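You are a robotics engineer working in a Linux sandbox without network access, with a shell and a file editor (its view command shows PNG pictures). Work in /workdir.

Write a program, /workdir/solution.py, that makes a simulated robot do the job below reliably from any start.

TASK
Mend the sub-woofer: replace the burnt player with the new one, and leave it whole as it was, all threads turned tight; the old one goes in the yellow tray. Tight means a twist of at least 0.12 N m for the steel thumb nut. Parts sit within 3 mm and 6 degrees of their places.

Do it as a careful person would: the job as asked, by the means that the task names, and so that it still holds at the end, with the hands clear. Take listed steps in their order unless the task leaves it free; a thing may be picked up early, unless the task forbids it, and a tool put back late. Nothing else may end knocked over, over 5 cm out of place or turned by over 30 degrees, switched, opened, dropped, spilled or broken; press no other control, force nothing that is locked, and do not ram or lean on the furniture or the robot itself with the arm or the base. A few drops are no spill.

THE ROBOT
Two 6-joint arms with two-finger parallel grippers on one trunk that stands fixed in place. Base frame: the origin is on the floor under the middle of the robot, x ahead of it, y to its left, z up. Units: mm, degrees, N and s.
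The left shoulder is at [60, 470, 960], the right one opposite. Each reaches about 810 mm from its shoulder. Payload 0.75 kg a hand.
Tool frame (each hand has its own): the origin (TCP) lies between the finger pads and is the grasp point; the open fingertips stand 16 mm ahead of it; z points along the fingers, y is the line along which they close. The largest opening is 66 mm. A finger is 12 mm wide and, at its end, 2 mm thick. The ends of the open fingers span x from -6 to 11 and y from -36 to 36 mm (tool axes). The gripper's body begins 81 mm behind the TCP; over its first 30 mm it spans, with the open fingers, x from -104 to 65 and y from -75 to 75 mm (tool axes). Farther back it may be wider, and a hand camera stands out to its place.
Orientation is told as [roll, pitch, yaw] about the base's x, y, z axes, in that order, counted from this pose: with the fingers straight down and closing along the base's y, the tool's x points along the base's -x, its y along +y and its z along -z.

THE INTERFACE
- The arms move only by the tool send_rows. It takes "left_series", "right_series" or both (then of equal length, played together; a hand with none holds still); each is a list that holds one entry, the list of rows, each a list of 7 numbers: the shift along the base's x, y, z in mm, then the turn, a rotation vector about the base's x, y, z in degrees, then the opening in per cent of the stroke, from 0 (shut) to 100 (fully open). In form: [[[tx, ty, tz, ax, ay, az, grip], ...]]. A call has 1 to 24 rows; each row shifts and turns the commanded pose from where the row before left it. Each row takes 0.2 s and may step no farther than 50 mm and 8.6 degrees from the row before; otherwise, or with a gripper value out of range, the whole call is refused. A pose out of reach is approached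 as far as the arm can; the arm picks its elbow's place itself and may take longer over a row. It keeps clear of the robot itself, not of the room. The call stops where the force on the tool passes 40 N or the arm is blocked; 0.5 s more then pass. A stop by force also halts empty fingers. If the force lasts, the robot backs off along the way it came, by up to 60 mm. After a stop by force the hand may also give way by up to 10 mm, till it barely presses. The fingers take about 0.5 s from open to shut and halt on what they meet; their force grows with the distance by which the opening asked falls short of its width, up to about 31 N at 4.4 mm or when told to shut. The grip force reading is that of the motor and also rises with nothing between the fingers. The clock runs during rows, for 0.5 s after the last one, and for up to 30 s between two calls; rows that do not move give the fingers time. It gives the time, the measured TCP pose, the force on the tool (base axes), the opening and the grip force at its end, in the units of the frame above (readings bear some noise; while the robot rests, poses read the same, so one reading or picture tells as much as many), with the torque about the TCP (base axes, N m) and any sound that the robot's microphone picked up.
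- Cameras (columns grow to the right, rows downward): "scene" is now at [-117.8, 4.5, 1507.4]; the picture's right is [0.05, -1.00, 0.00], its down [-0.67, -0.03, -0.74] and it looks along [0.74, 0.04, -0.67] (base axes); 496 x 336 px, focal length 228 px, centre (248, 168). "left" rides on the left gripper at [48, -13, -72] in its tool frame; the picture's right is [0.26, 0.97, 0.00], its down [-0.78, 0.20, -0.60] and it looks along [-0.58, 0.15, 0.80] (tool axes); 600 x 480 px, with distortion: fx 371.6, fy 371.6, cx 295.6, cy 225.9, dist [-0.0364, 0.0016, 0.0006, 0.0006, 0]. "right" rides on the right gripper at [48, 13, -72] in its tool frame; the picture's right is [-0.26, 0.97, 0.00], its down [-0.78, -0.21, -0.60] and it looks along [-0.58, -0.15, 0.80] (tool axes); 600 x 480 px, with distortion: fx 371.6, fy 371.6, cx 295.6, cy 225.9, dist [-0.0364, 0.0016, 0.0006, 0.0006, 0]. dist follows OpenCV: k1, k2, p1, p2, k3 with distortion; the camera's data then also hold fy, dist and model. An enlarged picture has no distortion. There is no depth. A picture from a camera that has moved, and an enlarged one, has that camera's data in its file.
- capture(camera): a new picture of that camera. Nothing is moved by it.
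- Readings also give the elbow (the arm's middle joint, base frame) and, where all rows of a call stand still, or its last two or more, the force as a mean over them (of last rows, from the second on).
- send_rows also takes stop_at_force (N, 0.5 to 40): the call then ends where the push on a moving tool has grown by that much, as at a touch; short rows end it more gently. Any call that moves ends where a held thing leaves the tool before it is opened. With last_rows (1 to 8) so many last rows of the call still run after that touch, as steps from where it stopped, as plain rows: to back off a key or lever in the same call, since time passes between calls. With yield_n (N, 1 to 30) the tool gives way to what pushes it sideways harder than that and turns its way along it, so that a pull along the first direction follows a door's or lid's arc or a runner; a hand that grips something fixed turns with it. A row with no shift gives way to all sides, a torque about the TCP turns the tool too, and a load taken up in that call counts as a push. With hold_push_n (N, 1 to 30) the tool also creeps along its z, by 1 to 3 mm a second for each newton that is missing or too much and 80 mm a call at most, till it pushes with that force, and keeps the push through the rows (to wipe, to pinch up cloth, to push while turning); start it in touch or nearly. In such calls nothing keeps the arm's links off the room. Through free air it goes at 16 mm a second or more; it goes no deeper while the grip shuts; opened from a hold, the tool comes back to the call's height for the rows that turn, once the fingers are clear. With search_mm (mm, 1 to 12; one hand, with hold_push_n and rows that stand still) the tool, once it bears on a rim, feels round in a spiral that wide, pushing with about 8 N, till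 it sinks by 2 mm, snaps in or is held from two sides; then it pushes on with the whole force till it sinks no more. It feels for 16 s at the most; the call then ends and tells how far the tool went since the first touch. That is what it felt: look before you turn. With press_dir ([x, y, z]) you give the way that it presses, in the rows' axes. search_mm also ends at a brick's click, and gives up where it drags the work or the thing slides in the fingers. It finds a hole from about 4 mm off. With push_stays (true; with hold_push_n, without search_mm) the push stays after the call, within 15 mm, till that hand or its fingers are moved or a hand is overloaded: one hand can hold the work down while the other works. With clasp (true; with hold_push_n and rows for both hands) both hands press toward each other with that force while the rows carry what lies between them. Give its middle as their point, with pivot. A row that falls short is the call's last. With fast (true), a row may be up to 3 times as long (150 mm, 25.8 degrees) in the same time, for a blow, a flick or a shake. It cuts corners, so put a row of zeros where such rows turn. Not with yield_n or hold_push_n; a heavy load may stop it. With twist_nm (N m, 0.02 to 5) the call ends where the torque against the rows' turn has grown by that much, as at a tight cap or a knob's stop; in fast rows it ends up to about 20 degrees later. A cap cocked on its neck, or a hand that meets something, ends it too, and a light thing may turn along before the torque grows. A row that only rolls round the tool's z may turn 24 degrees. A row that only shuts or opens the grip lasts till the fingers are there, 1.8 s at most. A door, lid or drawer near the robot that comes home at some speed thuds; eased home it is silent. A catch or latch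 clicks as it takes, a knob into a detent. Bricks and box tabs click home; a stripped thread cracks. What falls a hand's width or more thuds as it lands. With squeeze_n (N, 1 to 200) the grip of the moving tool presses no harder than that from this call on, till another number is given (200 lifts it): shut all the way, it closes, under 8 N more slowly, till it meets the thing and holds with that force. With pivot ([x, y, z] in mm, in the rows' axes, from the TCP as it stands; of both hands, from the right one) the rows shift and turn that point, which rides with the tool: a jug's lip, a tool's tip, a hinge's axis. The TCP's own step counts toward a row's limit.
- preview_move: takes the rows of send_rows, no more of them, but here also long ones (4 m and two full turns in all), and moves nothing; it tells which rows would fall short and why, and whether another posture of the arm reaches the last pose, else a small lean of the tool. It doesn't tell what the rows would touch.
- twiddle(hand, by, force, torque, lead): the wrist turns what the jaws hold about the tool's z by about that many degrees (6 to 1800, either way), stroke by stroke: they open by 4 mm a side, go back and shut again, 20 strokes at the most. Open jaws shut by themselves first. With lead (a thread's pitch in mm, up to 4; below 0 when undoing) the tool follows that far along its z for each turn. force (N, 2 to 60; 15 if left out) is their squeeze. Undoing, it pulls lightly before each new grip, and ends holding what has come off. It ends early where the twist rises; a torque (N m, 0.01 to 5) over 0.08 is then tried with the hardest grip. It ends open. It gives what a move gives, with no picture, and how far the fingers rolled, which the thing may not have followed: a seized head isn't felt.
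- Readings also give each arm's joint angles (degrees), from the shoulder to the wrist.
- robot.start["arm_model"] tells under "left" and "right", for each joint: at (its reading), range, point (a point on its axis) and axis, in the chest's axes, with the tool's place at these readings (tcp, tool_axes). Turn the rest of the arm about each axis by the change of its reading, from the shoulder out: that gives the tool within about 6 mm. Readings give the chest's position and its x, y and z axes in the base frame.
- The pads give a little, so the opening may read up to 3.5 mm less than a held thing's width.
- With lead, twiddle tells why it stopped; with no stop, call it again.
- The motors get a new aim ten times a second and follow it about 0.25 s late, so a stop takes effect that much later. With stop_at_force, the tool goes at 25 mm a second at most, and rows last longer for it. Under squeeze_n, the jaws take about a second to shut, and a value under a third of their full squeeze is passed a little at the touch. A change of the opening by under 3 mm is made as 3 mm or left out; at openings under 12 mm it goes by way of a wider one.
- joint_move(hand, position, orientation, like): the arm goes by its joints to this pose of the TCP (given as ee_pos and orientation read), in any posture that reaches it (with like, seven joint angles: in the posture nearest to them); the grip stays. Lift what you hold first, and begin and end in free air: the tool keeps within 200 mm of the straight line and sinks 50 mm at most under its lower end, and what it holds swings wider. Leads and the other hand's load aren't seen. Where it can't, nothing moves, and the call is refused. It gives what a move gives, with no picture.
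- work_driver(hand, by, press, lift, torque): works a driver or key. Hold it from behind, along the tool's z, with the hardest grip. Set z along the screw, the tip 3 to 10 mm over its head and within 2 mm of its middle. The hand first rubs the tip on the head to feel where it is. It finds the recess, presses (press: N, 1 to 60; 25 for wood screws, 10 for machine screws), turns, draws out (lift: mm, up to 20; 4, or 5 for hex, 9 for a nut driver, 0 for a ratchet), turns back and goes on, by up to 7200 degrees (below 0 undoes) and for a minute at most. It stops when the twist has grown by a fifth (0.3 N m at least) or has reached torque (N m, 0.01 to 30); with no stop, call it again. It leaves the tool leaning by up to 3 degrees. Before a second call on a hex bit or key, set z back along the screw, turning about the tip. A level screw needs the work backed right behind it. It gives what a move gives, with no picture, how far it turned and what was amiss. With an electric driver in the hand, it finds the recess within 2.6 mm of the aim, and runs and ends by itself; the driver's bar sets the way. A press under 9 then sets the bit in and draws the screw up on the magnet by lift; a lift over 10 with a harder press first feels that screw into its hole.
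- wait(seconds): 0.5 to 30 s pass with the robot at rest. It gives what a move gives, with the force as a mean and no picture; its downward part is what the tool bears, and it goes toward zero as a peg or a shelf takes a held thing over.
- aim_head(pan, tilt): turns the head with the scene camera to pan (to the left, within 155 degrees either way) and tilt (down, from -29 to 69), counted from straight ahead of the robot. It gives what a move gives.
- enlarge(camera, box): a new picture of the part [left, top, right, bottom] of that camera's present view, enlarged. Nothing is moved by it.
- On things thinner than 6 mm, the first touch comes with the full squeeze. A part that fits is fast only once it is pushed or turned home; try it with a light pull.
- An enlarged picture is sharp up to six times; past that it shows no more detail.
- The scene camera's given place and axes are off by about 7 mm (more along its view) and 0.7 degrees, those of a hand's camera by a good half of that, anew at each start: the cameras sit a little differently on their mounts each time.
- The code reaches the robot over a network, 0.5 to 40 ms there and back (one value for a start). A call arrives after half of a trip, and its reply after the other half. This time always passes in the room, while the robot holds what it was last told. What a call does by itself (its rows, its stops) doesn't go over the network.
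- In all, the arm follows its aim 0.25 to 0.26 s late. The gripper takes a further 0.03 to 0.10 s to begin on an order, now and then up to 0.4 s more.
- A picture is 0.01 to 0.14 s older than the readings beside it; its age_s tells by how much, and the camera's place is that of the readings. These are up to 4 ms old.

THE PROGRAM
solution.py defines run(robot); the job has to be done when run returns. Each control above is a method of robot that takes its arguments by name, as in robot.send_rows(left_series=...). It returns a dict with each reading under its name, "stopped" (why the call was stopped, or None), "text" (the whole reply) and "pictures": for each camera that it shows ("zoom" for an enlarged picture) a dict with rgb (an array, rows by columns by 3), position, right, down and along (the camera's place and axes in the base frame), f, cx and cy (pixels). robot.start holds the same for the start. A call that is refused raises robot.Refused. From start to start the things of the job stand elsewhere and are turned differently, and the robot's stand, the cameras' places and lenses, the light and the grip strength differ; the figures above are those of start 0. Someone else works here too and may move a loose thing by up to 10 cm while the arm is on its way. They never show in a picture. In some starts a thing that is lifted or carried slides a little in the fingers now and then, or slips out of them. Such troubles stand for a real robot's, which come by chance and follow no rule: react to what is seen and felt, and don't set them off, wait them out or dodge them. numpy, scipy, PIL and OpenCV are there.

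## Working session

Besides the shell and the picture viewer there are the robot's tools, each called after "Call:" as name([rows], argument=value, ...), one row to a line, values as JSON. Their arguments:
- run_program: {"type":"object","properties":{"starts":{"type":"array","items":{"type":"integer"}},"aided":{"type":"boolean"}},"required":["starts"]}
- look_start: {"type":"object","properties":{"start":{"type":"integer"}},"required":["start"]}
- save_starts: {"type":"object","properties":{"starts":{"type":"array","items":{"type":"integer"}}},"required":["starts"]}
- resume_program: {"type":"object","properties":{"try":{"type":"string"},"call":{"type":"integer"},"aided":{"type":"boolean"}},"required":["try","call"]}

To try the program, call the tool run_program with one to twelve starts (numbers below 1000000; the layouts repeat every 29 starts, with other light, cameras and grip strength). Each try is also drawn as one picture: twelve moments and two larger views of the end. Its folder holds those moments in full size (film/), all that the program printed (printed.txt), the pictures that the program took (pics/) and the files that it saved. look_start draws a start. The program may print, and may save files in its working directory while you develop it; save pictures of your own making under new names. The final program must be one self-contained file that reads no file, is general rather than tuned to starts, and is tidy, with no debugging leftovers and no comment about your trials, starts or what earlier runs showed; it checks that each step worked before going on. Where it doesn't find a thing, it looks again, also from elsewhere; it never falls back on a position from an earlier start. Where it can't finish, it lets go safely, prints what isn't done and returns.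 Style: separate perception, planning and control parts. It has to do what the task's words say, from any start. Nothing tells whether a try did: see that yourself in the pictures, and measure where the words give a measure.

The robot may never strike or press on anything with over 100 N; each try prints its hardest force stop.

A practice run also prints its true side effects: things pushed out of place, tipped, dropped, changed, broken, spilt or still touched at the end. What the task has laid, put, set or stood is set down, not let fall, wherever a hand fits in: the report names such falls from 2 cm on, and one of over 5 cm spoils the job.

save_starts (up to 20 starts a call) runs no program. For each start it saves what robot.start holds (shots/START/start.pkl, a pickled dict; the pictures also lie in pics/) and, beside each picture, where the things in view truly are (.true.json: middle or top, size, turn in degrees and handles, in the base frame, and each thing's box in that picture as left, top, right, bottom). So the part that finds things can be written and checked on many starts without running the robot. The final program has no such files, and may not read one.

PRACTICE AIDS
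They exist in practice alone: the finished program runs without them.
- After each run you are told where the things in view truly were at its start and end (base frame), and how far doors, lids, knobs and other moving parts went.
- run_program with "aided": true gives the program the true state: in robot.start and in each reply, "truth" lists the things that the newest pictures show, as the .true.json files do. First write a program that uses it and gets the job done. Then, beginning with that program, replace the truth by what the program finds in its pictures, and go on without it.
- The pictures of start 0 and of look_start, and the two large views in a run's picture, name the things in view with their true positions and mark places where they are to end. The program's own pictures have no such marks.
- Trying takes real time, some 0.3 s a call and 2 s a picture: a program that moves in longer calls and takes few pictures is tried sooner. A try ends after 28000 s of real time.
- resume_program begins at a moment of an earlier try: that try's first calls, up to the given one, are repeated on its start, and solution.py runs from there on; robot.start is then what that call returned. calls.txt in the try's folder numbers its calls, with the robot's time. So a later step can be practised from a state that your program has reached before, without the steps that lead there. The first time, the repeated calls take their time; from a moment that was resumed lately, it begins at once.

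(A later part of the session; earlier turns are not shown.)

```bash
cd /workdir; cat src/c_shapes.py src/d_world.py src/e_model.py
```

```text
# ======================================================================================
# Perception: what the things look like. Each has its origin in the middle of its underside
# and its x along its length; in the sub-woofer, x points to the bass port.
# ======================================================================================

TIP = 16.  # from the TCP to the fingertips
DECK, PANEL_TOP = 110., 142.  # the heights of the board under the face panel, and of that panel
SHAFTS = [(-76., 38.), (-40., 38.), (-4., 38.)]
STUDS = [(-83., -38.), (23., -38.)]
CRADLE = (-30., -38.)
PORT = (62., 0.)


def finger_shape(opening, grown=0.):
    shape = Shape(.8)
    for side in (-1, 1):
        y = opening / 2 - .09
        front, rear, outer = np.array([[7.2, side * y, TIP], [-2.6, side * y, TIP - .19], [7.2, side * (y + 2.06), TIP]])
        for start, end in ((rear, rear + 40 * np.array([-.358, side * .1, -1])), (front, rear),
                           (outer + 30 * np.array([.202, side * .438, -1]), outer)):
            inset = .5 * unit(end - start)
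            shape.line(start + inset, end - inset, -side)
        normals = np.array([[0, 0, 1], [1, 0, .202], [-1, 0, .358], [0, -side, -.1], [0, side, .438], [0, 0, -1]])
        shape.hull(normals, (normals * [front, front, rear, front, outer, -80 * UP]).sum(1) + grown)
        y0, y1 = sorted((side * (y + 4), side * (y + 30)))
        shape.block(0, 28, y0, y1, -70, -36)
    return shape


def cabinet_shape():
    shape = Shape(2.)
    shape.rect(-104.6, 104.6, -74.6, 74.6, DECK)
    shape.block(-104.5, 104.5, -74.5, 74.5, 0, DECK)
    shape.block(-50, 50, -83, -74.5, 10, 100)
    shape.rect(-90.1, 13.4, 15.6, 61.8, 111.3, -1)
    shape.circle(*PORT, 116.5, 20.4, -1)
    shape.post(*PORT, DECK, 116.5, 24)
    for x, y in SHAFTS:
        shape.circle(x, y, 125.8, 8, 1)
        shape.post(x, y, DECK, 125.8, 8)
        shape.post(x, y, 135, 153, 3, -1)
    for x, y in STUDS:
        shape.post(x, y, 112, 133, 2.4, 0)
    for x, y in grid((-97, 97), (-67, 67)):
        shape.block(x - 4.5, x + 4.5, y - 4.5, y + 4.5, DECK, 117.5)
    ribs = Shape(2.)
    for x, y, dx, dy in ((0, 17.1, 42, 1.5), (0, -17.1, 42, 1.5), (44.15, 0, 1.5, 15), (-44.15, 0, 1.5, 15)):
        ribs.rect(x - dx, x + dx, y - dy, y + dy, 0, -1)
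        ribs.block(x - dx, x + dx, y - dy, y + dy, 0, 4)
    return shape.join(ribs, (*CRADLE, DECK))


def panel_shape():
    shape = Shape(2.5)
    shape.rect(-105, 105, -75, 75, 32)
    shape.block(-105, 105, -75, 75, -1, 32)
    for y in (12, 5, -2, -9):
        shape.rect(-90, 0, y - 2.5, y, 32, -1)
    shape.rect(-67.5, 7.5, -50.5, -25.5, 32, -1)
    for x, y in SHAFTS:
        shape.circle(x, y, 32, 5, -1)
    shape.circle(*PORT, 40, 29)
    shape.circle(*PORT, 40, 24.5)
    shape.post(*PORT, 32, 40, 29)
    shape.paint(GREY, grid((-97, 20, 97), (-65, 20, 65)), 32)
    return shape


def knob_shape():
    shape = Shape(1.2)
    shape.circle(0, 0, 15, 8)
    shape.circle(0, 0, 13.7, 8.9)
    shape.circle(0, 0, 0, 8.9, -1)
    shape.post(0, 0, 0, 13.7, 8.9, -1)
    shape.post(0, 0, 13.7, 15, 8)
    shape.paint(DARK, ring(5.5, 8), 15)
    return shape


def nut_shape():
    shape = Shape(1.)
    shape.circle(0, 0, 12, 10.6)
    shape.circle(0, 0, 3, 10.6)
    shape.circle(0, 0, 12, 2.75)
    shape.post(0, 0, 0, 12, 10.6)
    shape.paint(GREY, ring(6.5, 8), 12)
    return shape


def frame_shape():
    shape = Shape(2.)
    shape.rect(-63, 63, -19, 19, 4.5)
    shape.rect(-37.5, 37.5, -12.3, 12.3, 4.5)
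    for side in (-1, 1):
        shape.circle(53 * side, 0, 4.5, 3.6)
        shape.block(-63, 63, *sorted((12.3 * side, 19 * side)), 0, 4.5)
        shape.block(*sorted((37.5 * side, 63 * side)), -19, 19, 0, 4.5)
    return shape


def player_shape(new):
    shape = Shape(1.5)
    shape.rect(-34.9, 34.9, -10.6, 10.6, 33)
    shape.block(-34.9, 34.9, -10.6, 10.6, 9, 33)
    shape.rect(-42, 42, -15, 15, 9)
    shape.block(-42, 42, -15, 15, 0, 9)
    shape.paint(GREEN, np.r_[grid((-30, -10, 10, 30), (-13, 13)), grid((-39, 39), (-8, 8))], 9)
    for x in (-27.4, -19.5, -11.6, -3.7) if new else (-27.4,):
        shape.rect(x - 3.1, x + 3.1, -8.3, -3.7, 33, 1)
    if new:
        shape.rect(5.8, 21.2, 1.3, 7.5, 33, 1)
        shape.rect(7.2, 19.8, 2.7, 6.1, 33, -1)
        shape.paint(DARK, [(-32, 4), (-14, -2), (2, 6), (2, 0), (2, -6), (25, 3), (31, 3), (28, 7)], 33)
    else:
        shape.circle(-7.3, .6, 33, 9.5, 1)
        shape.rect(17.7, 35.5, -6, 6, 33, 1)
    return shape


def tray_shape():
    shape = Shape(3.)
    shape.rect(-60, 60, -42.5, 42.5, 21.5)
    shape.block(-60, 60, -42.5, 42.5, 0, 4)
    for side in (-1, 1):
        shape.block(-60, 60, *sorted((39.5 * side, 42.5 * side)), 0, 21.5)
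        shape.block(*sorted((57 * side, 60 * side)), -42.5, 42.5, 0, 21.5)
    shape.paint(YELLOW, grid((-45, -15, 15, 45), (-30, 30)), 14)
    return shape


# ======================================================================================
# The world as it is believed to be
# ======================================================================================

class Mishap(Exception):
    """A step did not go as expected."""


class Lost(Mishap):
    """A thing is not where it was believed to be."""

    def __init__(self, part):
        super().__init__(f"the {part.name} is not where it was expected")
        self.part = part


class Part:
    """A loose thing, where it is, and how it is handled.

    It stands on the table or rides on a carrier: the sub-woofer or a hand. `hold` is the place
    of the fingertips on it, `width` the opening read there, `closings` the headings of the hand,
    `leans` its leans about the closing line. It meets its mates `depth` above its `seat`."""

    def __init__(self, name, shape, seat=(0, 0, 0), hold=(0, 0, 0), width=0., depth=0.,
                 closings=(0, 180), leans=(0,), period=360):
        self.name, self.shape, self.seat = name, shape, shift(*seat)
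        self.hold, self.width, self.depth = np.array(hold, float), width, depth
        self.closings, self.leans = closings, leans
        self.period = period  # it looks the same after this turn; 0 if it is round
        corners = np.concatenate(shape.corners)
        self.half, self.height = np.abs(corners[:, :2]).max(0), corners[:, 2].max()
        self.gape = min(width + 16, 66.)
        self.carrier, self.local, self.seated = None, None, False
        self.gripped = None  # its pose in the tool when the fingers last shut on it

    @property
    def pose(self):
        return self.local if self.carrier is None else self.carrier.pose @ self.local

    def place(self, T, carrier=None):
        self.local = T if carrier is None else inv(carrier.pose) @ T
        self.carrier, self.seated = carrier, False


class Woofer(Part):
    """The cabinet. Its place is part of the calibration, as the arms are gauged against it."""

    def __init__(self, calibration):
        super().__init__("sub-woofer", cabinet_shape(), hold=(*PORT, 143.3), width=57.4,
                         closings=range(0, 360, 10), leans=range(-45, 46, 5))
        self.calibration = calibration

    @property
    def pose(self):
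        return self.calibration.box()


class Bench:
    """All the things of the job."""

    def __init__(self, calibration):
        self.woofer = Woofer(calibration)
        self.knobs = [Part(f"knob {n + 1}", knob_shape(), (*at, 143), (0, 0, 4), 17.1, 11, period=0)
                      for n, at in enumerate(SHAFTS)]
        self.panel = Part("face panel", panel_shape(), (0, 0, DECK), (*PORT, 33.3), 57.4, 15, (90, 270))
        self.nuts = [Part(f"thumb nut {n + 1}", nut_shape(), (*at, 125), (0, 0, 4), 19.4, 11, period=0)
                     for n, at in enumerate(STUDS)]
        self.frame = Part("clamp frame", frame_shape(), (*CRADLE, 119), (0, 0, .8), 36.8, 24, period=180)
        self.old, self.new = (Part(name, player_shape(new), (*CRADLE, DECK), (0, 0, 16), 20.9, 4,
                                   leans=range(-50, 51, 10))
                              for name, new in (("burnt player", False), ("new player", True)))
        self.tray = Part("yellow tray", tray_shape(), period=180)
        self.parts = [*self.knobs, self.panel, *self.nuts, self.frame, self.old]
        for part in self.parts:
            self.seat(part)
        self.parts += [self.new, self.tray]
        self.ground = None  # a map of the table and of what else stands on it

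    @property
    def table(self):
        return self.woofer.pose[2, 3]

    def seat(self, part):
        part.carrier, part.local, part.seated = self.woofer, part.seat, True

    def assembly(self):
        """The cabinet with the parts that are in their seats, as one shape."""
        shape = Shape(2.).join(self.woofer.shape, (0, 0, 0))
        for part in self.parts:
            if part.seated:
                shape.join(part.shape, part.local[:3, 3])
        return shape

    def resting(self, but=None):
        """The things whose place is known and that no hand holds."""
        return [thing for thing in (self.woofer, *self.parts) if thing is not but and thing.pose is not None
                and (thing.carrier is None or thing.carrier is self.woofer and but is not self.woofer)]


# ======================================================================================
# Estimation: where the hands truly are
# ======================================================================================

class Kinematics:
    """One arm as its motors read it. Joint vectors leave out the seventh, fixed joint."""
    MOVING = [0, 1, 3, 4, 5, 6]

    def __init__(self, start, side):
        model = start["arm_model"][side]
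        chest = pose(np.array(start["chest axes"], float).T, start["chest position"])
        self.home = np.array(model["at"])[self.MOVING]
        self.limits = np.array(model["range"])[self.MOVING]
        self.axes = unit(np.array(model["axis"])[self.MOVING] @ chest[:3, :3].T)
        self.points = apply(chest, np.array(model["point"])[self.MOVING])
        self.tool = chest @ pose(Rotation.from_matrix(np.array(model["tool_axes"]).T).as_matrix(), model["tcp"])
        self.shoulder, elbow, wrist = self.points[[1, 2, 4]]
        self.hand_length = norm(self.tool[:3, 3] - wrist)
        self.full_reach = norm(elbow - self.shoulder) + norm(wrist - elbow)

    def chain(self, joints):
        """The tool's pose, and each joint's axis and a point on it."""
        T, axes, points = np.eye(4), [], []
        for axis, point, angle in zip(self.axes, self.points, joints - self.home):
            axes.append(T[:3, :3] @ axis)
            points.append(apply(T, point))
            R = turn(axis * angle)
            T = T @ pose(R, point - R @ point)
        return T @ self.tool, np.array(axes), np.array(points)

    def jacobian(self, joints):
        tool, axes, points = self.chain(joints)
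        return np.r_[np.radians(np.cross(axes, tool[:3, 3] - points)).T, axes.T]

    def solve(self, goal, joints):
        for _ in range(40):
            error = gap(goal, self.chain(joints)[0])
            if norm(error) < .01:
                break
            J = self.jacobian(joints)
            step = np.linalg.solve(J.T @ J + 1e-3 * np.eye(6), J.T @ error)
            joints = joints + step / max(1, np.abs(step).max() / 12)
        return joints

    def wrist(self, tool):
        return tool[..., :3, 3] - self.hand_length * tool[..., :3, 2]

    def slack(self, tool):
        """How much farther from the shoulder the wrist could still go."""
        return self.full_reach - np.linalg.norm(self.wrist(tool) - self.shoulder, axis=-1)

    def bend(self, tool):
        """The angle between forearm and hand. Near zero, the hand can only lean in the arm's own plane."""
        way = self.wrist(tool) - self.shoulder
        reach = np.linalg.norm(way, axis=-1, keepdims=True)
        pitch = np.arcsin(way[..., 2:] / reach) - np.arccos(np.minimum(reach / self.full_reach, 1))
        forearm = np.cos(pitch) * self.outward(self.wrist(tool)) + np.sin(pitch) * UP
        return np.degrees(np.arccos(np.clip((forearm * tool[..., :3, 2]).sum(-1), -1, 1)))

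    def outward(self, place):
        return unit((place - self.shoulder) * (1, 1, 0))

    def bearing(self, place):
        away = place - self.shoulder
        return np.degrees(np.arctan2(away[..., 1], away[..., 0]))

    def roll(self, tool):
        """How far the hand is turned about its fingers from facing straight outward."""
        R = tool[..., :3, :3] @ FINGERS_DOWN
        yaw = np.degrees(np.arctan2(R[..., 1, 0] - R[..., 0, 1], R[..., 0, 0] + R[..., 1, 1]))
        return wrap(yaw - self.bearing(tool[..., :3, 3]))


class Calibration:
    """A Kalman filter over both arms' errors and the sub-woofer's place, fed by the hand cameras.

    For each arm: six joint offsets, three sags under gravity, the foot's and the camera's mount.
    For the sub-woofer: x, y, z and heading."""
    ARM_SPREAD = np.r_[1.2, 1, 1.2, 3, 3, 3, .5, .5, .5, 1.5, 1.5, 2, .2, .2, .1, .4, .4, .4, .15, .15, .15]
    NOISE = np.r_[.25, .25, .25, .07, .07, .07]

    def __init__(self, arms, box):
        size = len(self.ARM_SPREAD)
        self.arms = arms
        self.part = {"left": slice(0, size), "right": slice(size, 2 * size)}
        self.state = np.r_[np.zeros(2 * size), box[:3, 3], heading(box)]
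        self.covariance = np.diag(np.r_[self.ARM_SPREAD, self.ARM_SPREAD, 15, 15, 15, 3] ** 2)
        self.mounts = {}

    def box(self, state=None):
        x, y, z, angle = (self.state if state is None else state)[-4:]
        return shift(x, y, z) @ spin(angle)

    def move_box(self, box):
        self.state[[-4, -3, -1]] = *box[:2, 3], heading(box)
        self.doubt_box(10, 5)

    def doubt_box(self, distance, angle):
        self.covariance[-4:, -4:] += np.diag(np.square([distance, distance, 0, angle]))

    def tool(self, side, read, joints, state=None):
        """The true pose of a tool that reads as given."""
        errors, arm = (self.state if state is None else state)[self.part[side]], self.arms[side]
        plain, axes, points = arm.chain(joints)
        hand_middle = apply(plain, (0, 0, -100))
        lever = np.einsum("ij,ij->i", np.cross(hand_middle - points, -UP), axes)
        offsets = errors[:6].copy()
        offsets[1:5] += errors[[6, 7, 8, 8]] * lever[1:5] / (500, 300, 100, 100)
        foot = shift(*arm.shoulder)
        return foot @ motion(errors[9:15]) @ inv(foot) @ arm.chain(joints + offsets)[0] @ inv(plain) @ read

    def mount(self, side, state=None):
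        return motion((self.state if state is None else state)[self.part[side]][15:]) @ self.mounts[side]

    def innovation(self, side, read, joints, fit, frame, state):
        """How the seen box differs from the expected one, the slope of that, and its covariance."""
        def error(values):
            camera = self.tool(side, read, joints, values) @ self.mount(side, values)
            return gap(inv(frame) @ fit.T @ inv(self.box(values)) @ camera @ frame, np.eye(4))

        residual, slope = error(state), np.zeros((6, len(state)))
        for k in np.r_[np.arange(len(state))[self.part[side]], -4:0]:
            nudged = state.copy()
            nudged[k] += .01
            slope[:, k] = (residual - error(nudged)) / .01
        return residual, slope, slope @ self.covariance @ slope.T + fit.covariance + np.diag(self.NOISE ** 2)

    def surprise(self, *sighting):
        residual, _, covariance = self.innovation(*sighting, self.state)
        return float(np.sqrt(residual @ np.linalg.solve(covariance, residual)))

    def learn(self, *sighting):
        state = self.state
        for _ in range(2):
            residual, slope, covariance = self.innovation(*sighting, state)
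            gain = self.covariance @ slope.T @ np.linalg.inv(covariance)
            state = self.state + gain @ (residual + slope @ (state - self.state))
        self.state = state
        self.covariance -= gain @ covariance @ gain.T
```

```bash
cd /workdir; cat src/f_ground.py src/g_plan.py
```

```text
# ======================================================================================
# Perception: the table
# ======================================================================================

MAP_X, MAP_Y, MAP_CELL = (100, 800), (-640, 640), 2.
LOW, TALL = 12., 120.  # heights given to what is beside the bare table, and to what stands on it


def map_cells(points):
    cells = np.round((points[..., :2] - (MAP_X[0], MAP_Y[0])) / MAP_CELL)
    return np.clip(cells, 0, np.r_[np.diff(MAP_X), np.diff(MAP_Y)] / MAP_CELL - 1).astype(np.int32)


def disc(radius):
    return cv2.getStructuringElement(cv2.MORPH_ELLIPSE, (2 * int(radius / MAP_CELL) + 1,) * 2)


def cleaned(mask, gaps, specks):
    """The mask with gaps filled and specks removed, each up to that radius."""
    filled = cv2.morphologyEx(mask.astype(np.uint8), cv2.MORPH_CLOSE, disc(gaps))
    return cv2.morphologyEx(filled, cv2.MORPH_OPEN, disc(specks))


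def ground_map(view, things, table):
    """A map that is 0 on bare table. What the known things hide is taken to be bare."""
    rgb, seen = view.overhead(np.arange(*MAP_X, MAP_CELL), np.arange(*MAP_Y, MAP_CELL), table)
    eye, known = view.pose[:3, 3], np.zeros(seen.shape, np.uint8)
    for thing in things:
        corners = apply(thing.pose, np.concatenate(thing.shape.corners))
        behind = eye + (corners - eye) * (eye[2] - table) / (eye[2] - corners[:, 2:])
        cv2.fillConvexPoly(known, cv2.convexHull(map_cells(behind)), 1)
    known = cv2.dilate(known, disc(16))

    shades = np.log(cv2.GaussianBlur(rgb.astype(np.float32), (0, 0), 1) + 10)
    plain = seen & (np.hypot(*gradients(shades, .6)).max(-1) < .025) & (known == 0)
    beside = plain & (cv2.dilate(known, disc(30)) > 0)
    unlike = shades - np.median(shades[beside], 0)
    alike = seen & (np.ptp(unlike, axis=-1) < .07) & (np.abs(unlike.mean(-1)) < .45)
    _, labels = cv2.connectedComponents(cleaned(plain & alike | known, 2, 18))
    bare = (labels == np.bincount(labels[labels > 0]).argmax()).astype(np.uint8)

    top = cv2.fillConvexPoly(np.zeros_like(bare), cv2.convexHull(cv2.findNonZero(bare)), 1)
    soft = np.abs(shades - cv2.GaussianBlur(shades, (0, 0), 2)).max(-1) < .04
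    shadows = top & cv2.dilate(known, disc(60)) & soft & seen
    bare = cleaned(bare | shadows, 2, 18)
    flat = bare | cleaned(alike, 8, 40)
    standing = cleaned(np.maximum.accumulate(flat, axis=0) - flat, 0, 16)
    return np.select([bare > 0, standing > 0], [0, TALL], LOW).astype(np.float32)


# ======================================================================================
# Planning
# ======================================================================================

CRUISE = 180.  # the height over the table that fingers and loads keep on their way
REACH_SPARE = 14.
FIT_FORCE, CABINET_WEIGHT = 25., 17.  # N


class Relief:
    """A map of heights over the table, to tell where hands and parts have room."""

    def __init__(self, bench, but=None, booked=()):
        self.table = bench.table
        self.heights = bench.ground.copy()
        for shape, T in [(thing.shape, thing.pose) for thing in bench.resting(but)] + list(booked):
            for corners in shape.corners:
                corners, patch = apply(T, corners), np.zeros_like(self.heights)
                cv2.fillConvexPoly(patch, cv2.convexHull(map_cells(corners)), corners[:, 2].max() - self.table)
                np.maximum(self.heights, patch, out=self.heights)
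        self._grown = {0: self.heights}

    def top(self, points, margin=0):
        """The greatest height within the margin of each point."""
        if margin not in self._grown:
            self._grown[margin] = cv2.dilate(self.heights, disc(margin))
        cells = map_cells(points)
        return self._grown[margin][cells[..., 1], cells[..., 0]]

    def has_room(self, part, poses, margin, level=0.):
        outline = grid(*[np.linspace(-half, half, int(half / 5) + 2) for half in part.half], [0])
        if not part.period:
            outline, margin = np.zeros((1, 3)), margin + part.half[0]
        heights = self.top(spread_out(poses, outline), margin)
        return (np.abs(heights - level) < 1).all(-1)

    def clears(self, arm, tools, opening, margin):
        """Which of the tool poses leave fingers, gripper and forearm clear of everything."""
        fingers, body = hand_points(opening)
        wrist = arm.wrist(tools)[:, None]
        forearm = wrist + unit(arm.shoulder - wrist) * np.arange(0, 241, 40)[:, None]
        free = np.ones(len(tools), bool)
        for points, around, above in ((spread_out(tools, fingers), margin / 5, -4),
                                      (spread_out(tools, body), margin, 6), (forearm, 35, 35)):
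            free &= (points[..., 2] - self.table - self.top(points, around) > above).all(-1)
        return free


def hand_points(opening):
    """Points on the fingers, and on the rail, the cameras and the wrist behind them (tool frame)."""
    fingers = np.array([(x, side * (opening / 2 + y), TIP - h)
                        for h in (0, 6, 13, 21, 30, 42, 55, 70, 85) for side in (-1, 1)
                        for x, y in ((-2.6 - .36 * h, 0), (7.2 + .2 * h, 0), (7.2 + .2 * h, 2 + .44 * h))])
    depths = -81, -105, -130
    return fingers, np.r_[grid((-32, 0, 32), np.linspace(-75, 75, 9), depths[:2]),
                          grid((-104, -85, -66, -48, 48, 65), (-28, 0, 28), depths),
                          grid((-36, 36), (-36, 36), (-130, -160, -190, -225))]


def spread_out(poses, points):
    return np.einsum("nij,pj->npi", poses[:, :3, :3], points, optimize=True) + poses[:, None, :3, 3]


def grasps(part):
    """The tool's poses on a part, and what each costs."""
    choices = grid(part.closings, part.leans)
    poses = [shift(*part.hold) @ shift(z=4 * np.cos(np.radians(lean)) + 5 * abs(np.sin(np.radians(lean))))
             @ spin(closing) @ pose(FINGERS_DOWN @ turn((0, lean, 0))) @ shift(-1.5, 0, 4 - TIP)
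             for closing, lean in choices]
    return np.array(poses), np.abs(choices[:, 1])


def within_reach(arm, tool, spare=8.):
    """The tool's pose, leaned about the fingertips as far as the arm needs to get there."""
    tip = shift(*apply(tool, TIP * UP))
    lean = tip @ pose(turn(.5 * np.cross(arm.outward(tip[:3, 3]), UP))) @ inv(tip)
    for _ in range(140):
        if arm.slack(tool) >= spare:
            break
        tool = lean @ tool
    return tool


def leaning(arm, place, roll, lean, aside=0.):
    """The turn of a tool at a place: rolled from facing outward, then leaned outward or aside from that."""
    axis = turn(aside * UP) @ np.cross(arm.outward(place), UP)
    return turn(lean * axis) @ turn((arm.bearing(place) + roll) * UP) @ FINGERS_DOWN


def viewpoint(arm, mount, target, distance, roll=0., lean=0.):
    """A tool pose from which the hand's camera has the target in plain view."""
    sight = mount[:3, :3] @ unit((0, -.24, 1))
    for lean in np.arange(lean, 75, 2):
        R = leaning(arm, target, roll, lean)
        tool = pose(R, target - R @ (mount[:3, 3] + distance * sight))
        if arm.slack(tool) > 20:
            break
    return tool


def route(arm, start, goal, height):
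    """Tool poses that lead up to the height, across, and down to the goal, a row apart."""
    def describe(tool):
        lean = turn(-arm.bearing(tool[:3, 3]) * UP) @ np.cross(-UP, tool[:3, 2])
        return np.r_[tool[:3, 3], unit(lean) * (180 - tilt(tool)), arm.roll(tool)]

    def build(state):
        return pose(turn(arm.bearing(state[:3]) * UP) @ turn(state[3:6]) @ turn(state[6] * UP) @ FINGERS_DOWN, state[:3])

    corners = np.array([describe(start)] * 2 + [describe(goal)] * 2)
    corners[1:3, 2] = np.maximum(corners[1:3, 2], height)
    poses = []
    for here, there, pace in zip(corners, corners[1:], (20, 30, 20)):
        change = there - here
        count = int(np.ceil(max(norm(change[:3]) / pace, norm(change[3:]) / 6)))
        poses += [within_reach(arm, build(here + change * (k + 1) / count)) for k in range(count)]
        poses += poses[-1:]
    return poses


class Leg:
    """One pick and place: which arm takes the part, as standing how, by which grasp, to where."""

    def __init__(self, side, stance, grasp, target, last):
        self.side, self.stance, self.grasp, self.target, self.last = side, stance, grasp, target, last


class Planner:
    def __init__(self, bench, arms):
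        self.bench, self.arms = bench, arms
        self.sides = list(arms)
        self.worker = None  # the arm that takes the sub-woofer apart
        self.booked = {}  # the parking place of each part

    def costs(self, part, poses, relief, spare=0.):
        """What it costs to hold a part at each pose, by arm and grasp; infinite where it can't be."""
        holds, leans = grasps(part)
        tools = np.asarray(poses).reshape(-1, 1, 4, 4) @ holds
        costs = np.full((len(tools), len(self.arms), len(holds)), np.inf)
        for index, arm in enumerate(self.arms.values()):
            roll = np.abs(arm.roll(tools))
            inward = -np.einsum("...i,...i", tools[..., :3, 2], arm.outward(tools[..., :3, 3]))
            near = np.linalg.norm((arm.wrist(tools) - arm.shoulder)[..., :2], axis=-1)
            fine = (arm.slack(shift(z=part.depth + 15) @ tools) > REACH_SPARE + spare) & (roll < 135 - spare)
            fine &= (inward < .35 - spare / 100) & (near > 215 + spare) & (arm.bend(shift(z=100) @ tools) > 20)
            if fine.any():
                fine[fine] = relief.clears(arm, tools[fine], part.gape, 10 + spare)
            costs[:, index] = np.where(fine, leans + (roll / 30) ** 2, np.inf)
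        return costs

    def stances(self, part):
        """Turns of a part that don't matter, or that the closing fingers will give it, and their costs."""
        if part.seated:
            return [(np.eye(4), 0)]
        if not part.period:
            return [(spin(angle), abs(angle) / 3) for angle in range(-90, 90, 15)]
        if len(part.leans) > 1:
            middle = shift(z=part.height * 2 / 3)
            return [(middle @ spin(swing) @ pose(turn((rock, 0, 0))) @ inv(middle), 8 * abs(rock) + 5 * abs(swing))
                    for rock, swing in grid((0, -8, 8, -16, 16, -24, 24), (0, -15, 15))]
        return [(np.eye(4), 0)]

    def booked_relief(self, part):
        return Relief(self.bench, part, [(other.shape, T) for other, T in self.booked.items() if other is not part])

    def free_spots(self, part, headings, margin, pitch=15):
        """The poses on the bare table where a part has room, also from the places booked for others."""
        relief = self.booked_relief(part)
        places = grid(np.arange(*MAP_X, pitch), np.arange(*MAP_Y, pitch), [self.bench.table])
        places = places[relief.top(places, margin) == 0]
        poses = np.array([shift(*place) @ spin(angle) for place in places for angle in headings]).reshape(-1, 4, 4)
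        return poses[relief.has_room(part, poses, margin)]

    def leg(self, part, goals, prices=0., held_by=None):
        """The first leg of the cheapest way to one of the goals, if need be by way of the table."""
        relief, goals = Relief(self.bench, part), np.reshape(goals, (-1, 4, 4))
        turns, turn_costs = map(np.array, zip(*self.stances(part)))
        take, direct = (np.minimum(self.costs(part, poses, relief), self.costs(part, poses, relief, -6) + 60)
                        + np.reshape(extra, (-1, 1, 1)) for poses, extra in ((part.pose @ turns, turn_costs), (goals, prices)))
        if held_by:
            take[:] = np.inf
            grasp = np.argmin([norm(rotvec(part.local @ hold)) for hold in grasps(part)[0]])
            take[0, self.sides.index(held_by), grasp] = 0
        put, targets = direct, goals
        if len(goals) and (take.min(0) + put.min(0)).min() > 120:
            spots = self.free_spots(part, range(0, 360, 20), 25, 25)
            if len(spots):
                stop, targets = self.costs(part, spots, relief, 8), np.r_[goals, spots]
                for _ in range(2):
                    onward = (stop + put.min(0)).min((1, 2), keepdims=True)
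                    put = np.r_[direct, stop + onward + 80]
        total = take.min(0) + put.min(0, initial=np.inf)
        if not np.isfinite(total.min()):
            raise Mishap(f"no way was found to move the {part.name}")
        arm, grasp = np.unravel_index(total.argmin(), total.shape)
        target = put[:, arm, grasp].argmin()
        return Leg(self.sides[arm], turns[take[:, arm, grasp].argmin()], grasps(part)[0][grasp],
                   targets[target], target < len(goals))

    def book(self, part):
        """Books a place on the table for a seated part, near its seat and well clear of other things."""
        relief = self.booked_relief(part)
        seat = self.bench.woofer.pose @ part.seat
        tools = shift(z=part.depth + 15) @ seat @ grasps(part)[0]
        usable = np.array([(arm.slack(tools) > REACH_SPARE) & (abs(arm.roll(tools)) < 125) & (side == self.worker)
                           for side, arm in self.arms.items()])
        for margin, spare, pitch in ((26, 12, 15), (18, 12, 15), (13, 2, 10)):
            spots = self.free_spots(part, heading(seat) + np.arange(-90, 91, 30), margin, pitch)
            costs = np.where(usable, self.costs(part, spots, relief, spare), np.inf).min((1, 2))
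            costs += [norm(gap(spot, seat)) / 5 for spot in spots]
            if np.isfinite(costs).any():
                self.booked[part] = spots[costs.argmin()]
                return self.booked[part]
        raise Mishap(f"there is no room on the table for the {part.name}")

    def slide_is_free(self, goals, margin):
        woofer, relief = self.bench.woofer, Relief(self.bench, self.bench.woofer)
        free = relief.has_room(woofer, goals, margin)
        for share in (.3, .6):
            free &= relief.has_room(woofer, share * goals + (1 - share) * woofer.pose, 0)
        return free

    def working_place(self):
        """The nearest place for the sub-woofer where the arm with more room reaches every part upright."""
        bench, box = self.bench, self.bench.woofer.pose
        if self.worker is None:
            spots = self.free_spots(bench.frame, (0, 90), 30) @ grasps(bench.frame)[0][0]
            self.worker = max(self.arms, key=lambda side: np.sum(self.arms[side].slack(spots) > 30))
        arm = self.arms[self.worker]
        tools = np.array([shift(z=part.depth + 15) @ part.seat @ grasps(part)[0][0]
                          for part in (bench.panel, bench.frame, *bench.knobs, *bench.nuts)])
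        if arm.slack(box @ tools).min() > REACH_SPARE + 4:
            return box
        steps = sorted(grid(np.arange(-200, 201, 5), np.arange(-200, 201, 5)), key=norm)
        places = np.array([shift(*step) @ box for step in steps])
        places = places[arm.slack(places[:, None] @ tools).min(1) > REACH_SPARE + 12]
        for margin in (25, 10):
            free = self.slide_is_free(places, margin)
            if free.any():
                self.booked[bench.woofer] = places[free][0]
                return places[free][0]
        raise Mishap("the sub-woofer can't be brought within reach")

    def slide(self, goal):
        """The arm and the grasp on the port's ring by which to slide the sub-woofer to the goal."""
        woofer = self.bench.woofer
        costs = self.costs(woofer, [woofer.pose], Relief(self.bench))[0] \
            + self.costs(woofer, [goal], Relief(self.bench, woofer))[0]
        if not np.isfinite(costs.min()):
            raise Mishap("the sub-woofer is out of reach")
        arm, grasp = np.unravel_index(costs.argmin(), costs.shape)
        return self.sides[arm], grasps(woofer)[0][grasp]

    def steadying(self, arm, part, puller):
        """The pose of shut fingers that best keeps the cabinet from tipping while another tool pulls at a part."""
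        if part is self.bench.panel:
            spots = grid(CRADLE[0] + np.arange(-10, 23, 4), [CRADLE[1]], [PANEL_TOP + 1])
        else:
            spots = grid(np.arange(-90, 21, 10), (-60, -15, 0, 15), [PANEL_TOP])
        edges, distances = np.r_[np.eye(2), -np.eye(2)], np.tile(self.bench.panel.half, 2)
        tipping = FIT_FORCE * (distances + edges @ apply(part.seat, part.hold)[:2]) - CABINET_WEIGHT * distances
        tools, costs = [], []
        for spot in spots:
            place = apply(self.bench.woofer.pose, spot)
            for roll, lean, aside in grid((-45, 0, 45), (50, 56, 62), (-25, 25)):
                R = leaning(arm, place, roll - aside, lean, aside)
                lowest = min(grid((-2.6, 7.2), (-2, 2), [TIP]), key=lambda corner: R[2] @ corner)
                tools.append(pose(R, place - R @ lowest))
                costs.append((tipping / (distances + edges @ spot[:2])).max() + lean / 10)
        tools, other = np.array(tools), cKDTree(apply(puller, np.concatenate(hand_points(part.width))))
        swept = np.concatenate([points - back * UP for points in hand_points(0) for back in (0, 40, 80)])
        room = other.query(spread_out(shift(z=10) @ tools, swept), distance_upper_bound=45)[0].min(1)
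        fine = (room > 22) & (arm.slack(tools) > 25) & (arm.bend(tools) > 20)
        fine &= Relief(self.bench).clears(arm, shift(z=2) @ tools, 0, 10)
        if not fine.any():
            raise Mishap("the other hand can't hold the sub-woofer down")
        return tools[np.where(fine, costs + np.maximum(40 - room, 0), np.inf).argmin()]
```

```bash
cd /workdir; cat src/h_hand.py src/i_eyes.py
```

```text
# ======================================================================================
# Control: one hand
# ======================================================================================

STILL = np.zeros(6)


class Hand:
    """The joints are soft and sticky. The tool stops at a repeatable place only if it comes down
    to it the same way each time, and it follows small shifts much better than small turns."""
    STROKE = 66.
    STIFFNESS = np.array([43, 265, 227, 78, 37, 10.])  # of the joints, in N m for a radian
    SAG, DRAG = 5., 12.  # the loads, in N, by which the tool hangs under its aim at rest, and going up
    ROLL_FRICTION = .04  # N m

    def __init__(self, robot, side, calibration):
        self.robot, self.side, self.calibration = robot, side, calibration
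        self.arm = calibration.arms[side]
        self.note(robot.start)
        self.told_mount = inv(self.arm.tool) @ View(robot.start["pictures"][side]).read
        calibration.mounts[side] = self.told_mount
        self.grip, self.load, self.sounds = 100., None, ""
        self.aim = moved(self.read, self.SAG * self.give())  # the pose that the rows have commanded
        self.free_lag = STILL  # how the aim differed from the tool when that last came down in free air
        self.slanted = 0.  # the strain that the aim is set aside for

    # ---- readings

    def note(self, reply):
        angles = reply[self.side + "_orientation"]
        self.read = pose(Rotation.from_euler("xyz", angles, degrees=True).as_matrix() @ FINGERS_DOWN,
                         reply[self.side + "_ee_pos"])
        self.joints = np.array(reply[self.side + "_joint angles"], float)[Kinematics.MOVING]
        self.opening = float(reply[self.side + "_grip_width"])
        self.force = np.array(reply.get(self.side + "_mean force", reply[self.side + "_force"]), float)
        self.torque = np.array(reply[self.side + "_torque"], float)

    @property
    def pose(self):
        return self.calibration.tool(self.side, self.read, self.joints)

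    @property
    def strain(self):
        """How far the aim pulls upward on the tool, in mm."""
        return self.aim[2, 3] - self.read[2, 3] - self.free_lag[2]

    def give(self):
        """How the aim has to leave the tool for each newton of a plumb pull."""
        J = self.arm.jacobian(self.joints)
        return J @ np.degrees(np.degrees(J[2]) / 1000 / self.STIFFNESS)

    def miss(self, goal):
        """The way from the fingertips, or from the foot of their load, to where they are at the goal."""
        point = self.load.local[:3, 3] if self.load else TIP * UP
        return apply(goal, point) - apply(self.pose, point)

    def reading_for(self, goal):
        """What the tool will read when it truly is at the goal."""
        joints = self.joints.copy()
        for waypoint in route(self.arm, self.read, goal, 0)[3::4]:
            joints = self.arm.solve(waypoint, joints)
        read = goal
        for _ in range(3):
            joints = self.arm.solve(within_reach(self.arm, read), joints)
            read = read @ inv(self.calibration.tool(self.side, read, joints)) @ goal
        return within_reach(self.arm, read)

    # ---- moves through free air

    def send(self, steps, grips=None):
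        grips = [self.grip] * len(steps) if grips is None else grips
        rows = [[float(value) for value in step] + [float(grip)] for step, grip in zip(steps, grips)]
        self.grip = grips[-1]
        for first in range(0, len(rows), 24):
            try:
                reply = self.robot.send_rows(**{self.side + "_series": [rows[first:first + 24]]})
            except self.robot.Refused as refusal:
                raise Mishap(f"a move was refused: {refusal}") from refusal
            self.note(reply)
            self.sounds += " ".join(line for line in reply["text"].splitlines() if line.startswith("heard"))
            for step in steps[first:first + 24]:
                self.aim = moved(self.aim, step)
            trouble = reply["stopped"] or "short by" in reply["text"] and "a move fell short"
            if trouble:
                self.aim, self.free_lag, self.slanted = pose(self.aim[:3, :3], self.read[:3, 3]), STILL, 0.
                if norm(gap(self.aim, self.read)) > 3:
                    self.aim = self.read
            if self.load and self.opening < self.load.width - 8:
                part, self.load = self.load, None
                part.place(part.pose)
                raise Lost(part)
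            if trouble:
                raise Mishap(trouble)

    def follow(self, aims, pause=1):
        aims = [self.aim] + aims
        self.send([step for here, there in zip(aims, aims[1:]) for step in split(gap(there, here), 45)] + [STILL] * pause)

    def run_up(self, aim):
        """The pose over an aim from which every joint takes up its play on the way down."""
        outward = self.arm.outward(aim[:3, 3])
        return within_reach(self.arm, shift(*(25 * UP - 2 * outward + 3 * np.cross(UP, outward))) @ aim, 2)

    def come_down(self, way, aim):
        self.follow(way + [moved(aim, gap(way[-1], aim) * share) for share in (1, .6, .25, 0)], 2)
        self.free_lag, self.slanted = gap(self.aim, self.read), 0.

    def travel(self, goal):
        """Goes to a pose by way of a height at which hand and load pass over everything."""
        hanging = TIP
        if self.load:
            hanging = max(TIP, self.pose[2, 3] - apply(self.load.pose, np.concatenate(self.load.shape.corners))[:, 2].min())
        height = self.calibration.box()[2, 3] + CRUISE + hanging + self.read[2, 3] - self.pose[2, 3] + 10
        change = gap(goal, self.pose)
        if norm(change[:2]) < 8 and norm(change[3:]) < 8:
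            height = 0
        aim = self.reading_for(goal)
        self.come_down(route(self.arm, self.aim, self.run_up(aim), height), aim)

    def settle(self, goal, across=.5, along=1.5):
        """Comes down to a nearby goal again and again, with a better aim each time, till it is there."""
        wanted = self.reading_for(goal)
        for attempt in range(7):
            miss, twist = self.miss(goal), gap(wanted, self.read)[3:]
            askew = norm(twist[:2]) > 1.2 or abs(twist[2]) > .7
            if attempt and self.force[2] > 7:
                if miss[2] < -3.5:
                    raise Mishap(f"something is in the way of the {self.side} hand")
                goal = shift(z=-miss[2]) @ goal
                miss[2] = (self.force[2] - 5) / 3
            if attempt and not askew and norm(miss[:2]) < across and abs(miss[2]) < along:
                return
            miss *= np.where(np.abs(miss) < (1, 1, 2), .7, 1)
            aim = moved(self.aim, gap(wanted, self.read)) if askew and attempt < 3 else shift(*miss) @ self.aim
            aim = within_reach(self.arm, aim, 3)
            top = self.run_up(aim)
            self.come_down([moved(self.aim, gap(top, self.aim) / 2), top], aim)

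    def glide(self, goal):
        """Goes straight to a nearby place without turning."""
        start = apply(self.pose, TIP * UP)
        for point in np.linspace(start, start + self.miss(goal), int(norm(self.miss(goal)) / 25) + 2)[1:]:
            self.send(split(np.r_[point - apply(self.pose, TIP * UP), 0, 0, 0], 10) + [STILL])

    def rise(self, height):
        strain = self.DRAG * self.give()[2]
        start = moved(self.aim, self.slant(strain) + np.r_[0, 0, max(strain - self.strain, 0), 0, 0, 0])
        self.follow([within_reach(self.arm, shift(z=z) @ start, 3) for z in np.linspace(0, height, int(height / 8) + 2)])

    def withdraw(self):
        """Lets go of what it isn't carrying, and rises clear of the work."""
        if not self.load and not self.grip:
            self.ease()
            self.set_grip(self.opening + 10)
        depth = self.calibration.box()[2, 3] + CRUISE + TIP - self.pose[2, 3]
        if depth > 0:
            self.rise(min(depth, 45))
        self.restate_aim()

    def restate_aim(self):
        """Rows only tell changes, and a stop leaves the commanded pose in doubt; this makes it known."""
        angles = Rotation.from_matrix(self.aim[:3, :3] @ FINGERS_DOWN).as_euler("xyz", degrees=True)
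        with suppress(self.robot.Refused):
            self.note(self.robot.joint_move(hand=self.side, position=self.aim[:3, 3].tolist(), orientation=angles.tolist(),
                                            like=np.insert(self.joints, 2, 0).tolist()))

    def retire(self):
        """Goes out of the way of the other arm and of the scene camera."""
        side = np.sign(self.arm.shoulder[1])
        goal = pose(FINGERS_DOWN, self.arm.shoulder + (190, -40 * side, 130))
        if norm(gap(goal, self.pose)[:3]) > 40:
            self.travel(goal)

    # ---- moves in touch

        self.send([STILL], [float(np.clip(100 * opening / self.STROKE, 0, 100))])

    def slant(self, strain):
        """The step aside that makes a plumb force of a strain."""
        give, change, self.slanted = self.give(), strain - self.slanted, strain
        return change * give / give[2] * (1, 1, 0, 1, 1, 1)

    def ease(self, lift=SAG):
        """Takes back what the hand presses or pulls with. With no lift, it just stays in touch."""
        self.slanted = lift * self.give()[2]
        self.send(split(self.free_lag + lift * self.give() - gap(self.aim, self.read), 8) + [STILL])

    def inch(self, height, toward=None):
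        """A short step up or down, steered toward the plumb line through a pose."""
        aside = (0, 0) if toward is None else np.clip(.6 * self.miss(toward)[:2], -1, 1)
        strain = self.strain + height / 2 if abs(self.strain) > 3 or height > 0 else 0
        self.send([np.r_[aside, height, 0, 0, 0] + self.slant(strain), STILL])

    def sink(self, goal, steer_above=0.):
        """Goes down over the goal till it bears lightly, or is 8 mm under it; gives the height left."""
        drag, self.sounds = np.clip(self.force[2], 2, 6), ""
        for _ in range(30):
            height = -self.miss(goal)[2]
            if self.force[2] > drag + 4 or self.strain < -8 or height < -8:
                break
            self.inch(-4 if height > 6 else -2.5, goal if height > steer_above and self.strain > -3 else None)
        return -self.miss(goal)[2]

    def press(self, force):
        """Presses down with up to that force; tells whether something has snapped home."""
        while self.force[2] < force and norm(self.force) < 35 and self.strain > -60 and "snap" not in self.sounds:
            self.inch(-3 if self.force[2] < 24 else -1.5)
        return "snap" in self.sounds

    def pull(self, height, force, yielding=2.5):
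        """Draws straight up with up to that force; tells whether the thing has come free by that height.
        It eases off where more than the thing's own weight has come along by `yielding` mm."""
        start, self.sounds = self.pose, ""
        self.ease()
        while self.force[2] > -force and self.strain < 75:
            self.inch(3, start)
            risen = -self.miss(start)[2]
            if self.force[2] < -11 and "pop" not in self.sounds:
                if risen > yielding:
                    break
            elif risen >= height:
                return True
        self.ease()
        return "pop" in self.sounds

    def bear_down(self, force):
        """Leans on what the fingertips touch with about that force."""
        for _ in range(10):
            if self.force[2] < force - 2:
                self.send(split(-min(force - self.force[2], 7) * self.give(), 8) + [STILL] * 2)

    def stroke(self, angle, end, count=1, shares=(.5, .5, 0)):
        """Opens, rolls back by the angle, grips and turns by these shares of it toward the pose `end`.
        Angles run anticlockwise from above. Along the closing line the aim follows the force, not the eye."""
        miss, askew, closing = self.miss(end), gap(end, self.pose)[3:], self.pose[:3, 1]
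        outward, push = self.arm.outward(self.read[:3, 3]), self.force * (1, 1, 0) * min(1, 8 / norm(self.force + 1e-6))
        push -= outward * (push @ outward) * (1 - np.sqrt(np.clip(self.arm.slack(self.read) / 150, 0, 1)))
        miss = .5 * (miss - closing * (miss @ closing)) + .07 * push
        fix = np.r_[np.clip(miss, -4, 4), np.clip(.5 * askew, -3, 3) * (norm(askew) > 1.5)]
        roll = np.r_[0, 0, 0, -moved(self.aim, fix)[:3, 2] * angle]
        steps = [share * roll for share in (0, 0, -.5, -.5, 0, *shares)] * count
        steps[1] = fix
        self.send(steps, ([100 * 28 / self.STROKE] * 4 + [0.] * (1 + len(shares))) * count)

    def wind(self, angle):
        """Rolls clockwise by a small angle; gives the twist that the gripped thing then takes."""
        readings = []
        for part in (angle, 0):
            self.send([np.r_[0, 0, 0, self.aim[:3, 2] * part]])
            readings.append(self.torque[2])
        return np.mean(readings) - self.ROLL_FRICTION


def split(six, pace):
    """A move as rows of at most that many mm, and of a turn that a row allows."""
    count = int(max(1, np.ceil(norm(six[:3]) / pace), np.ceil(norm(six[3:]) / 7.5)))
    return [six / count] * count


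# ======================================================================================
# Looking: taking pictures from the right places, and keeping the beliefs up to date
# ======================================================================================

TABLE_GUESS = 740.
FOUND = .42  # the least score at which a thing counts as seen


class Eyes:
    def __init__(self, robot, bench, hands, calibration):
        self.robot, self.bench, self.hands, self.calibration = robot, bench, hands, calibration
        self.scene_fix = np.eye(4)  # brings the scene camera into line with the hands

    # ---- pictures

    def zoomed(self, camera, view, points):
        """An enlarged picture of these points (camera frame), if they are in the camera's view."""
        pixels, size = view.project(points), (view.width, view.height)
        low, high = np.clip(pixels.min(0), 0, size), np.clip(pixels.max(0), 0, size)
        if (high - low).min() < 20:
            return view
        return View(self.robot.enlarge(camera=camera, box=[int(value) for value in (*low, *high)])["pictures"]["zoom"])

    def scene(self, centre, reach):
        view = View(self.robot.capture(camera="scene")["pictures"]["scene"])
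        corners = centre + grid((-1, 1), (-1, 1), (0, 1)) * np.r_[np.broadcast_to(reach, 2), 40]
        view = self.zoomed("scene", view, apply(inv(self.scene_fix @ view.read), corners))
        view.pose = self.scene_fix @ view.read
        return view

    def through(self, hand, of_load=False):
        view, mount = View(self.robot.capture(camera=hand.side)["pictures"][hand.side]), self.calibration.mount(hand.side)
        view.pose = hand.pose @ mount
        view.screens.append((finger_shape(hand.opening, .7), inv(mount)))
        if hand.load and not of_load:
            view.screens.append((hand.load.shape, inv(mount) @ hand.load.local))
        return view

    def look_at(self, hand, target, distance, roll=0., lean=0.):
        tool = viewpoint(hand.arm, hand.told_mount, target, distance, roll, lean)
        while apply(tool, TIP * UP)[2] < self.bench.table + CRUISE + 10:
            distance += 10
            tool = viewpoint(hand.arm, hand.told_mount, target, distance, roll, lean)
        hand.travel(tool)
        return self.through(hand)

    def views_around(self, centre):
        """Views for a search, nearest first, each with the middle and the radius of what it covers."""
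        for hand in self.hands.values():
            hand.retire()
        centre = np.r_[centre[:2], self.bench.table]
        tiles = sorted(grid((330, 560), np.arange(-460, 461, 230), [centre[2]]), key=lambda tile: norm(tile - centre))
        for tile in [centre] + tiles:
            yield self.scene(tile, 170), tile, 135
        for tile in [centre] + tiles[:6]:
            for hand in sorted(self.hands.values(), key=lambda hand: norm(tile - hand.arm.shoulder)):
                if 330 < norm(tile - hand.arm.shoulder) < 800 and not hand.load:
                    view = self.look_at(hand, tile, 340)
                    hand.retire()
                    yield view, tile, 150

    # ---- the sub-woofer

    def spot_woofer(self, view, centre, radius, rise):
        shape = self.bench.assembly()
        score, T = best_standing(view, shape, overhead_guesses(view, shape, np.eye(4), centre, radius, range(0, 360, 4)), rise)
        return level(T) if score > FOUND - .07 else None

    def survey(self):
        """Finds the things of the job, gauges both arms against the sub-woofer and maps the table."""
        for hand in self.hands.values():
            hand.restate_aim()
            hand.retire()
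        for pan in (0, 35, -35):
            self.robot.aim_head(pan=pan, tilt=52)
            middle = apply(spin(pan), (460, 0, TABLE_GUESS))
            wide = self.scene(middle, (280, 600))
            box = self.spot_woofer(wide, middle, 400, 3)
            if box is not None:
                box = self.spot_woofer(self.scene(apply(box, DECK * UP), 150), box[:3, 3], 40, 5)
            if box is not None:
                break
        else:
            raise Mishap("the sub-woofer was not found")
        self.calibration.state[-4:] = *box[:3, 3], heading(box)
        for hand in sorted(self.hands.values(), key=lambda hand: norm(box[:3, 3] - hand.arm.shoulder)):
            self.gauge(hand)
        self.scene_fix = self.calibration.box() @ inv(box) @ self.scene_fix
        wide.pose = self.scene_fix @ wide.read
        middle[2] = self.bench.table
        for part in (self.bench.tray, self.bench.new):
            self.seek(part, part.pose[:3, 3] if self.spot(wide, part, middle, 400) else middle)
        self.bench.ground = ground_map(wide, self.bench.resting(), self.bench.table)

    def gauge(self, hand):
        """Learns where the camera sits from the fingers, then the arm's errors from several views."""
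        stations = (280, 0, 0), (230, 55, 5), (230, -55, 5), (190, 0, 25), (170, 0, 0)
        best = 0.
        for station in stations:
            self.look_at(hand, apply(self.calibration.box(), PANEL_TOP * UP), *station)
            views, shapes = [], []
            for opening in (36, Hand.STROKE):
                hand.set_grip(opening)
                views.insert(0, View(self.robot.capture(camera=hand.side)["pictures"][hand.side]))
                shapes.insert(0, finger_shape(hand.opening))
            score, seen = fit_fingers(views, shapes, inv(hand.told_mount))
            if score > best:
                best, self.calibration.mounts[hand.side] = score, inv(seen)
            if best > .6:
                break
        for station in stations:
            self.sight(hand, self.look_at(hand, apply(self.calibration.box(), PANEL_TOP * UP), *station), 0)
        hand.retire()

    def sight(self, hand, view=None, doubt=1.5):
        """Measures the sub-woofer from a hand's camera. It may have slid by `doubt` mm, or been moved."""
        view, shape, calibration = view or self.through(hand), self.bench.assembly(), self.calibration
        frame = inv(calibration.mount(hand.side))

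        def best_fit(reach):
            expected = inv(view.pose) @ calibration.box()
            starts = [expected] + (swivel_guesses(view, shape, expected, reach) if reach else [])
            return max((refine(view, shape, expected, frame, (20, 20, 20, 6, 6, 6) if not doubt else (8, 8, 3, 1, 1, 4), start)
                        for start in starts), key=lambda fit: fit.merit)

        fit = best_fit(0)
        if fit.merit < .62 or not doubt:
            fit = best_fit(70)
        if fit.merit < FOUND:
            box = self.spot_woofer(view, calibration.box()[:3, 3], 140, 2)
            if box is not None:
                calibration.move_box(box)
                fit = best_fit(20)
        if fit.merit < FOUND:
            raise Lost(self.bench.woofer)
        sighting = hand.side, hand.read, hand.joints, fit, frame
        calibration.doubt_box(doubt, doubt / 2)
        if calibration.surprise(*sighting) > 6:
            calibration.doubt_box(15, 6)
        calibration.learn(*sighting)
        view.pose = hand.pose @ calibration.mount(hand.side)
        return view

    # ---- loose parts

    def accept(self, view, part, guesses):
        """Takes the best of the guesses for the part's place, if the picture bears it out."""
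        others = [other.pose[:3, 3] for other in self.bench.resting(part) if other.width == part.width]
        guesses = [guess for guess in guesses if all(norm(guess[:3, 3] - other) > 14 for other in others)]
        score, T = best_standing(view, part.shape, guesses)
        if score < FOUND:
            return False
        T = level(T)
        if part.pose is not None and part.period < 360:
            change = heading(T) - heading(part.pose)
            T = T @ spin((wrap(change, part.period) if part.period else 0) - change)
        part.place(T, self.bench.woofer if T[2, 3] > self.bench.table + DECK - 10 else None)
        return True

    def spot(self, view, part, centre, radius):
        """Looks for a part that stands within the radius of the centre, and at its level."""
        headings = np.arange(0, part.period, 5) if part.period else [0]
        return self.accept(view, part, overhead_guesses(view, part.shape, np.eye(4), centre, radius, headings))

    def confirm(self, hand, part):
        """Measures a thing from close by, where it is believed to be."""
        view = self.through(hand)
        if self.bench.woofer in (part, part.carrier):
            self.sight(hand, view)
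        if part is self.bench.woofer or part.seated:
            return
        headings = heading(part.pose) + (np.arange(-8, 9, 4) if part.period else np.zeros(1))
        guesses = overhead_guesses(view, part.shape, np.eye(4), part.pose[:3, 3], 10, headings, 3)
        if not self.accept(view, part, guesses + [part.pose]):
            raise Lost(part)

    def locate(self, hand, part):
        """Looks for a part from well above the place where it was last seen."""
        place = part.pose[:3, 3]
        if not self.spot(self.look_at(hand, place + part.height * UP, 220), part, place, 120):
            raise Lost(part)

    def find_again(self, part):
        """Looks for a thing that has gone: first from over its last place, then everywhere."""
        woofer, place = self.bench.woofer, part.pose[:3, 3]
        hand = min(self.hands.values(), key=lambda hand: norm(hand.pose[:3, 3] - place))
        if part is woofer or part.seated:
            try:
                view = self.sight(hand, self.look_at(hand, apply(woofer.pose, DECK * UP), 260))
            except Lost:
                return self.seek(woofer, place)
            if part is woofer or best_standing(view, part.shape, [part.pose])[0] > FOUND:
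                return
        centre = np.r_[place[:2], self.bench.table]
        view = self.look_at(hand, centre, 300)
        if not any(self.spot(view, part, centre + height * UP, 130) for height in self.levels(part)):
            self.seek(part, place)

    def seek(self, part, near):
        """Searches the whole table for a thing."""
        for view, centre, radius in self.views_around(near):
            if part is self.bench.woofer:
                box = self.spot_woofer(view, centre, radius + 100, 2)
                if box is not None:
                    return self.calibration.move_box(box)
            elif any(self.spot(view, part, centre + height * UP, radius) for height in self.levels(part)):
                return
        raise Mishap(f"the {part.name} was not found")

    def levels(self, part):
        """The heights over the table at which a part may have come to stand."""
        if part in (self.bench.tray, self.bench.panel) or self.bench.ground is None:
            return [0]
        return [0, PANEL_TOP] if self.bench.panel.seated else [0, DECK, 32]

    def check_load(self, hand, part, held, standing=False):
        """How a part sits between the fingers. One view tells little of its depth, but while the
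        part is still standing its height is known, and later it can only have slid downward."""
        view, camera = self.through(hand, of_load=True), inv(self.calibration.mount(hand.side))
        pads = shift(1.5, 0, TIP - 4)
        if standing:
            spread, starts = (2.5, .6, .15, .4, .6, 1.5), grid((0, -3, 3), [0])
        elif part.period:
            spread, starts = (2, .3, 2, 1, 5, 1.5), grid((0, -3, 3), (0, 3))
        else:
            spread, starts = (.3, .2, 1, .2, .4, 1), grid([0], (0, 2.5, 5))
        fit = max((refine(view, part.shape, camera @ held, camera @ pads, spread, camera @ shift(x, 0, z) @ held)
                   for x, z in starts), key=lambda fit: fit.merit)
        return inv(camera) @ fit.T if fit.merit > .3 else held
```

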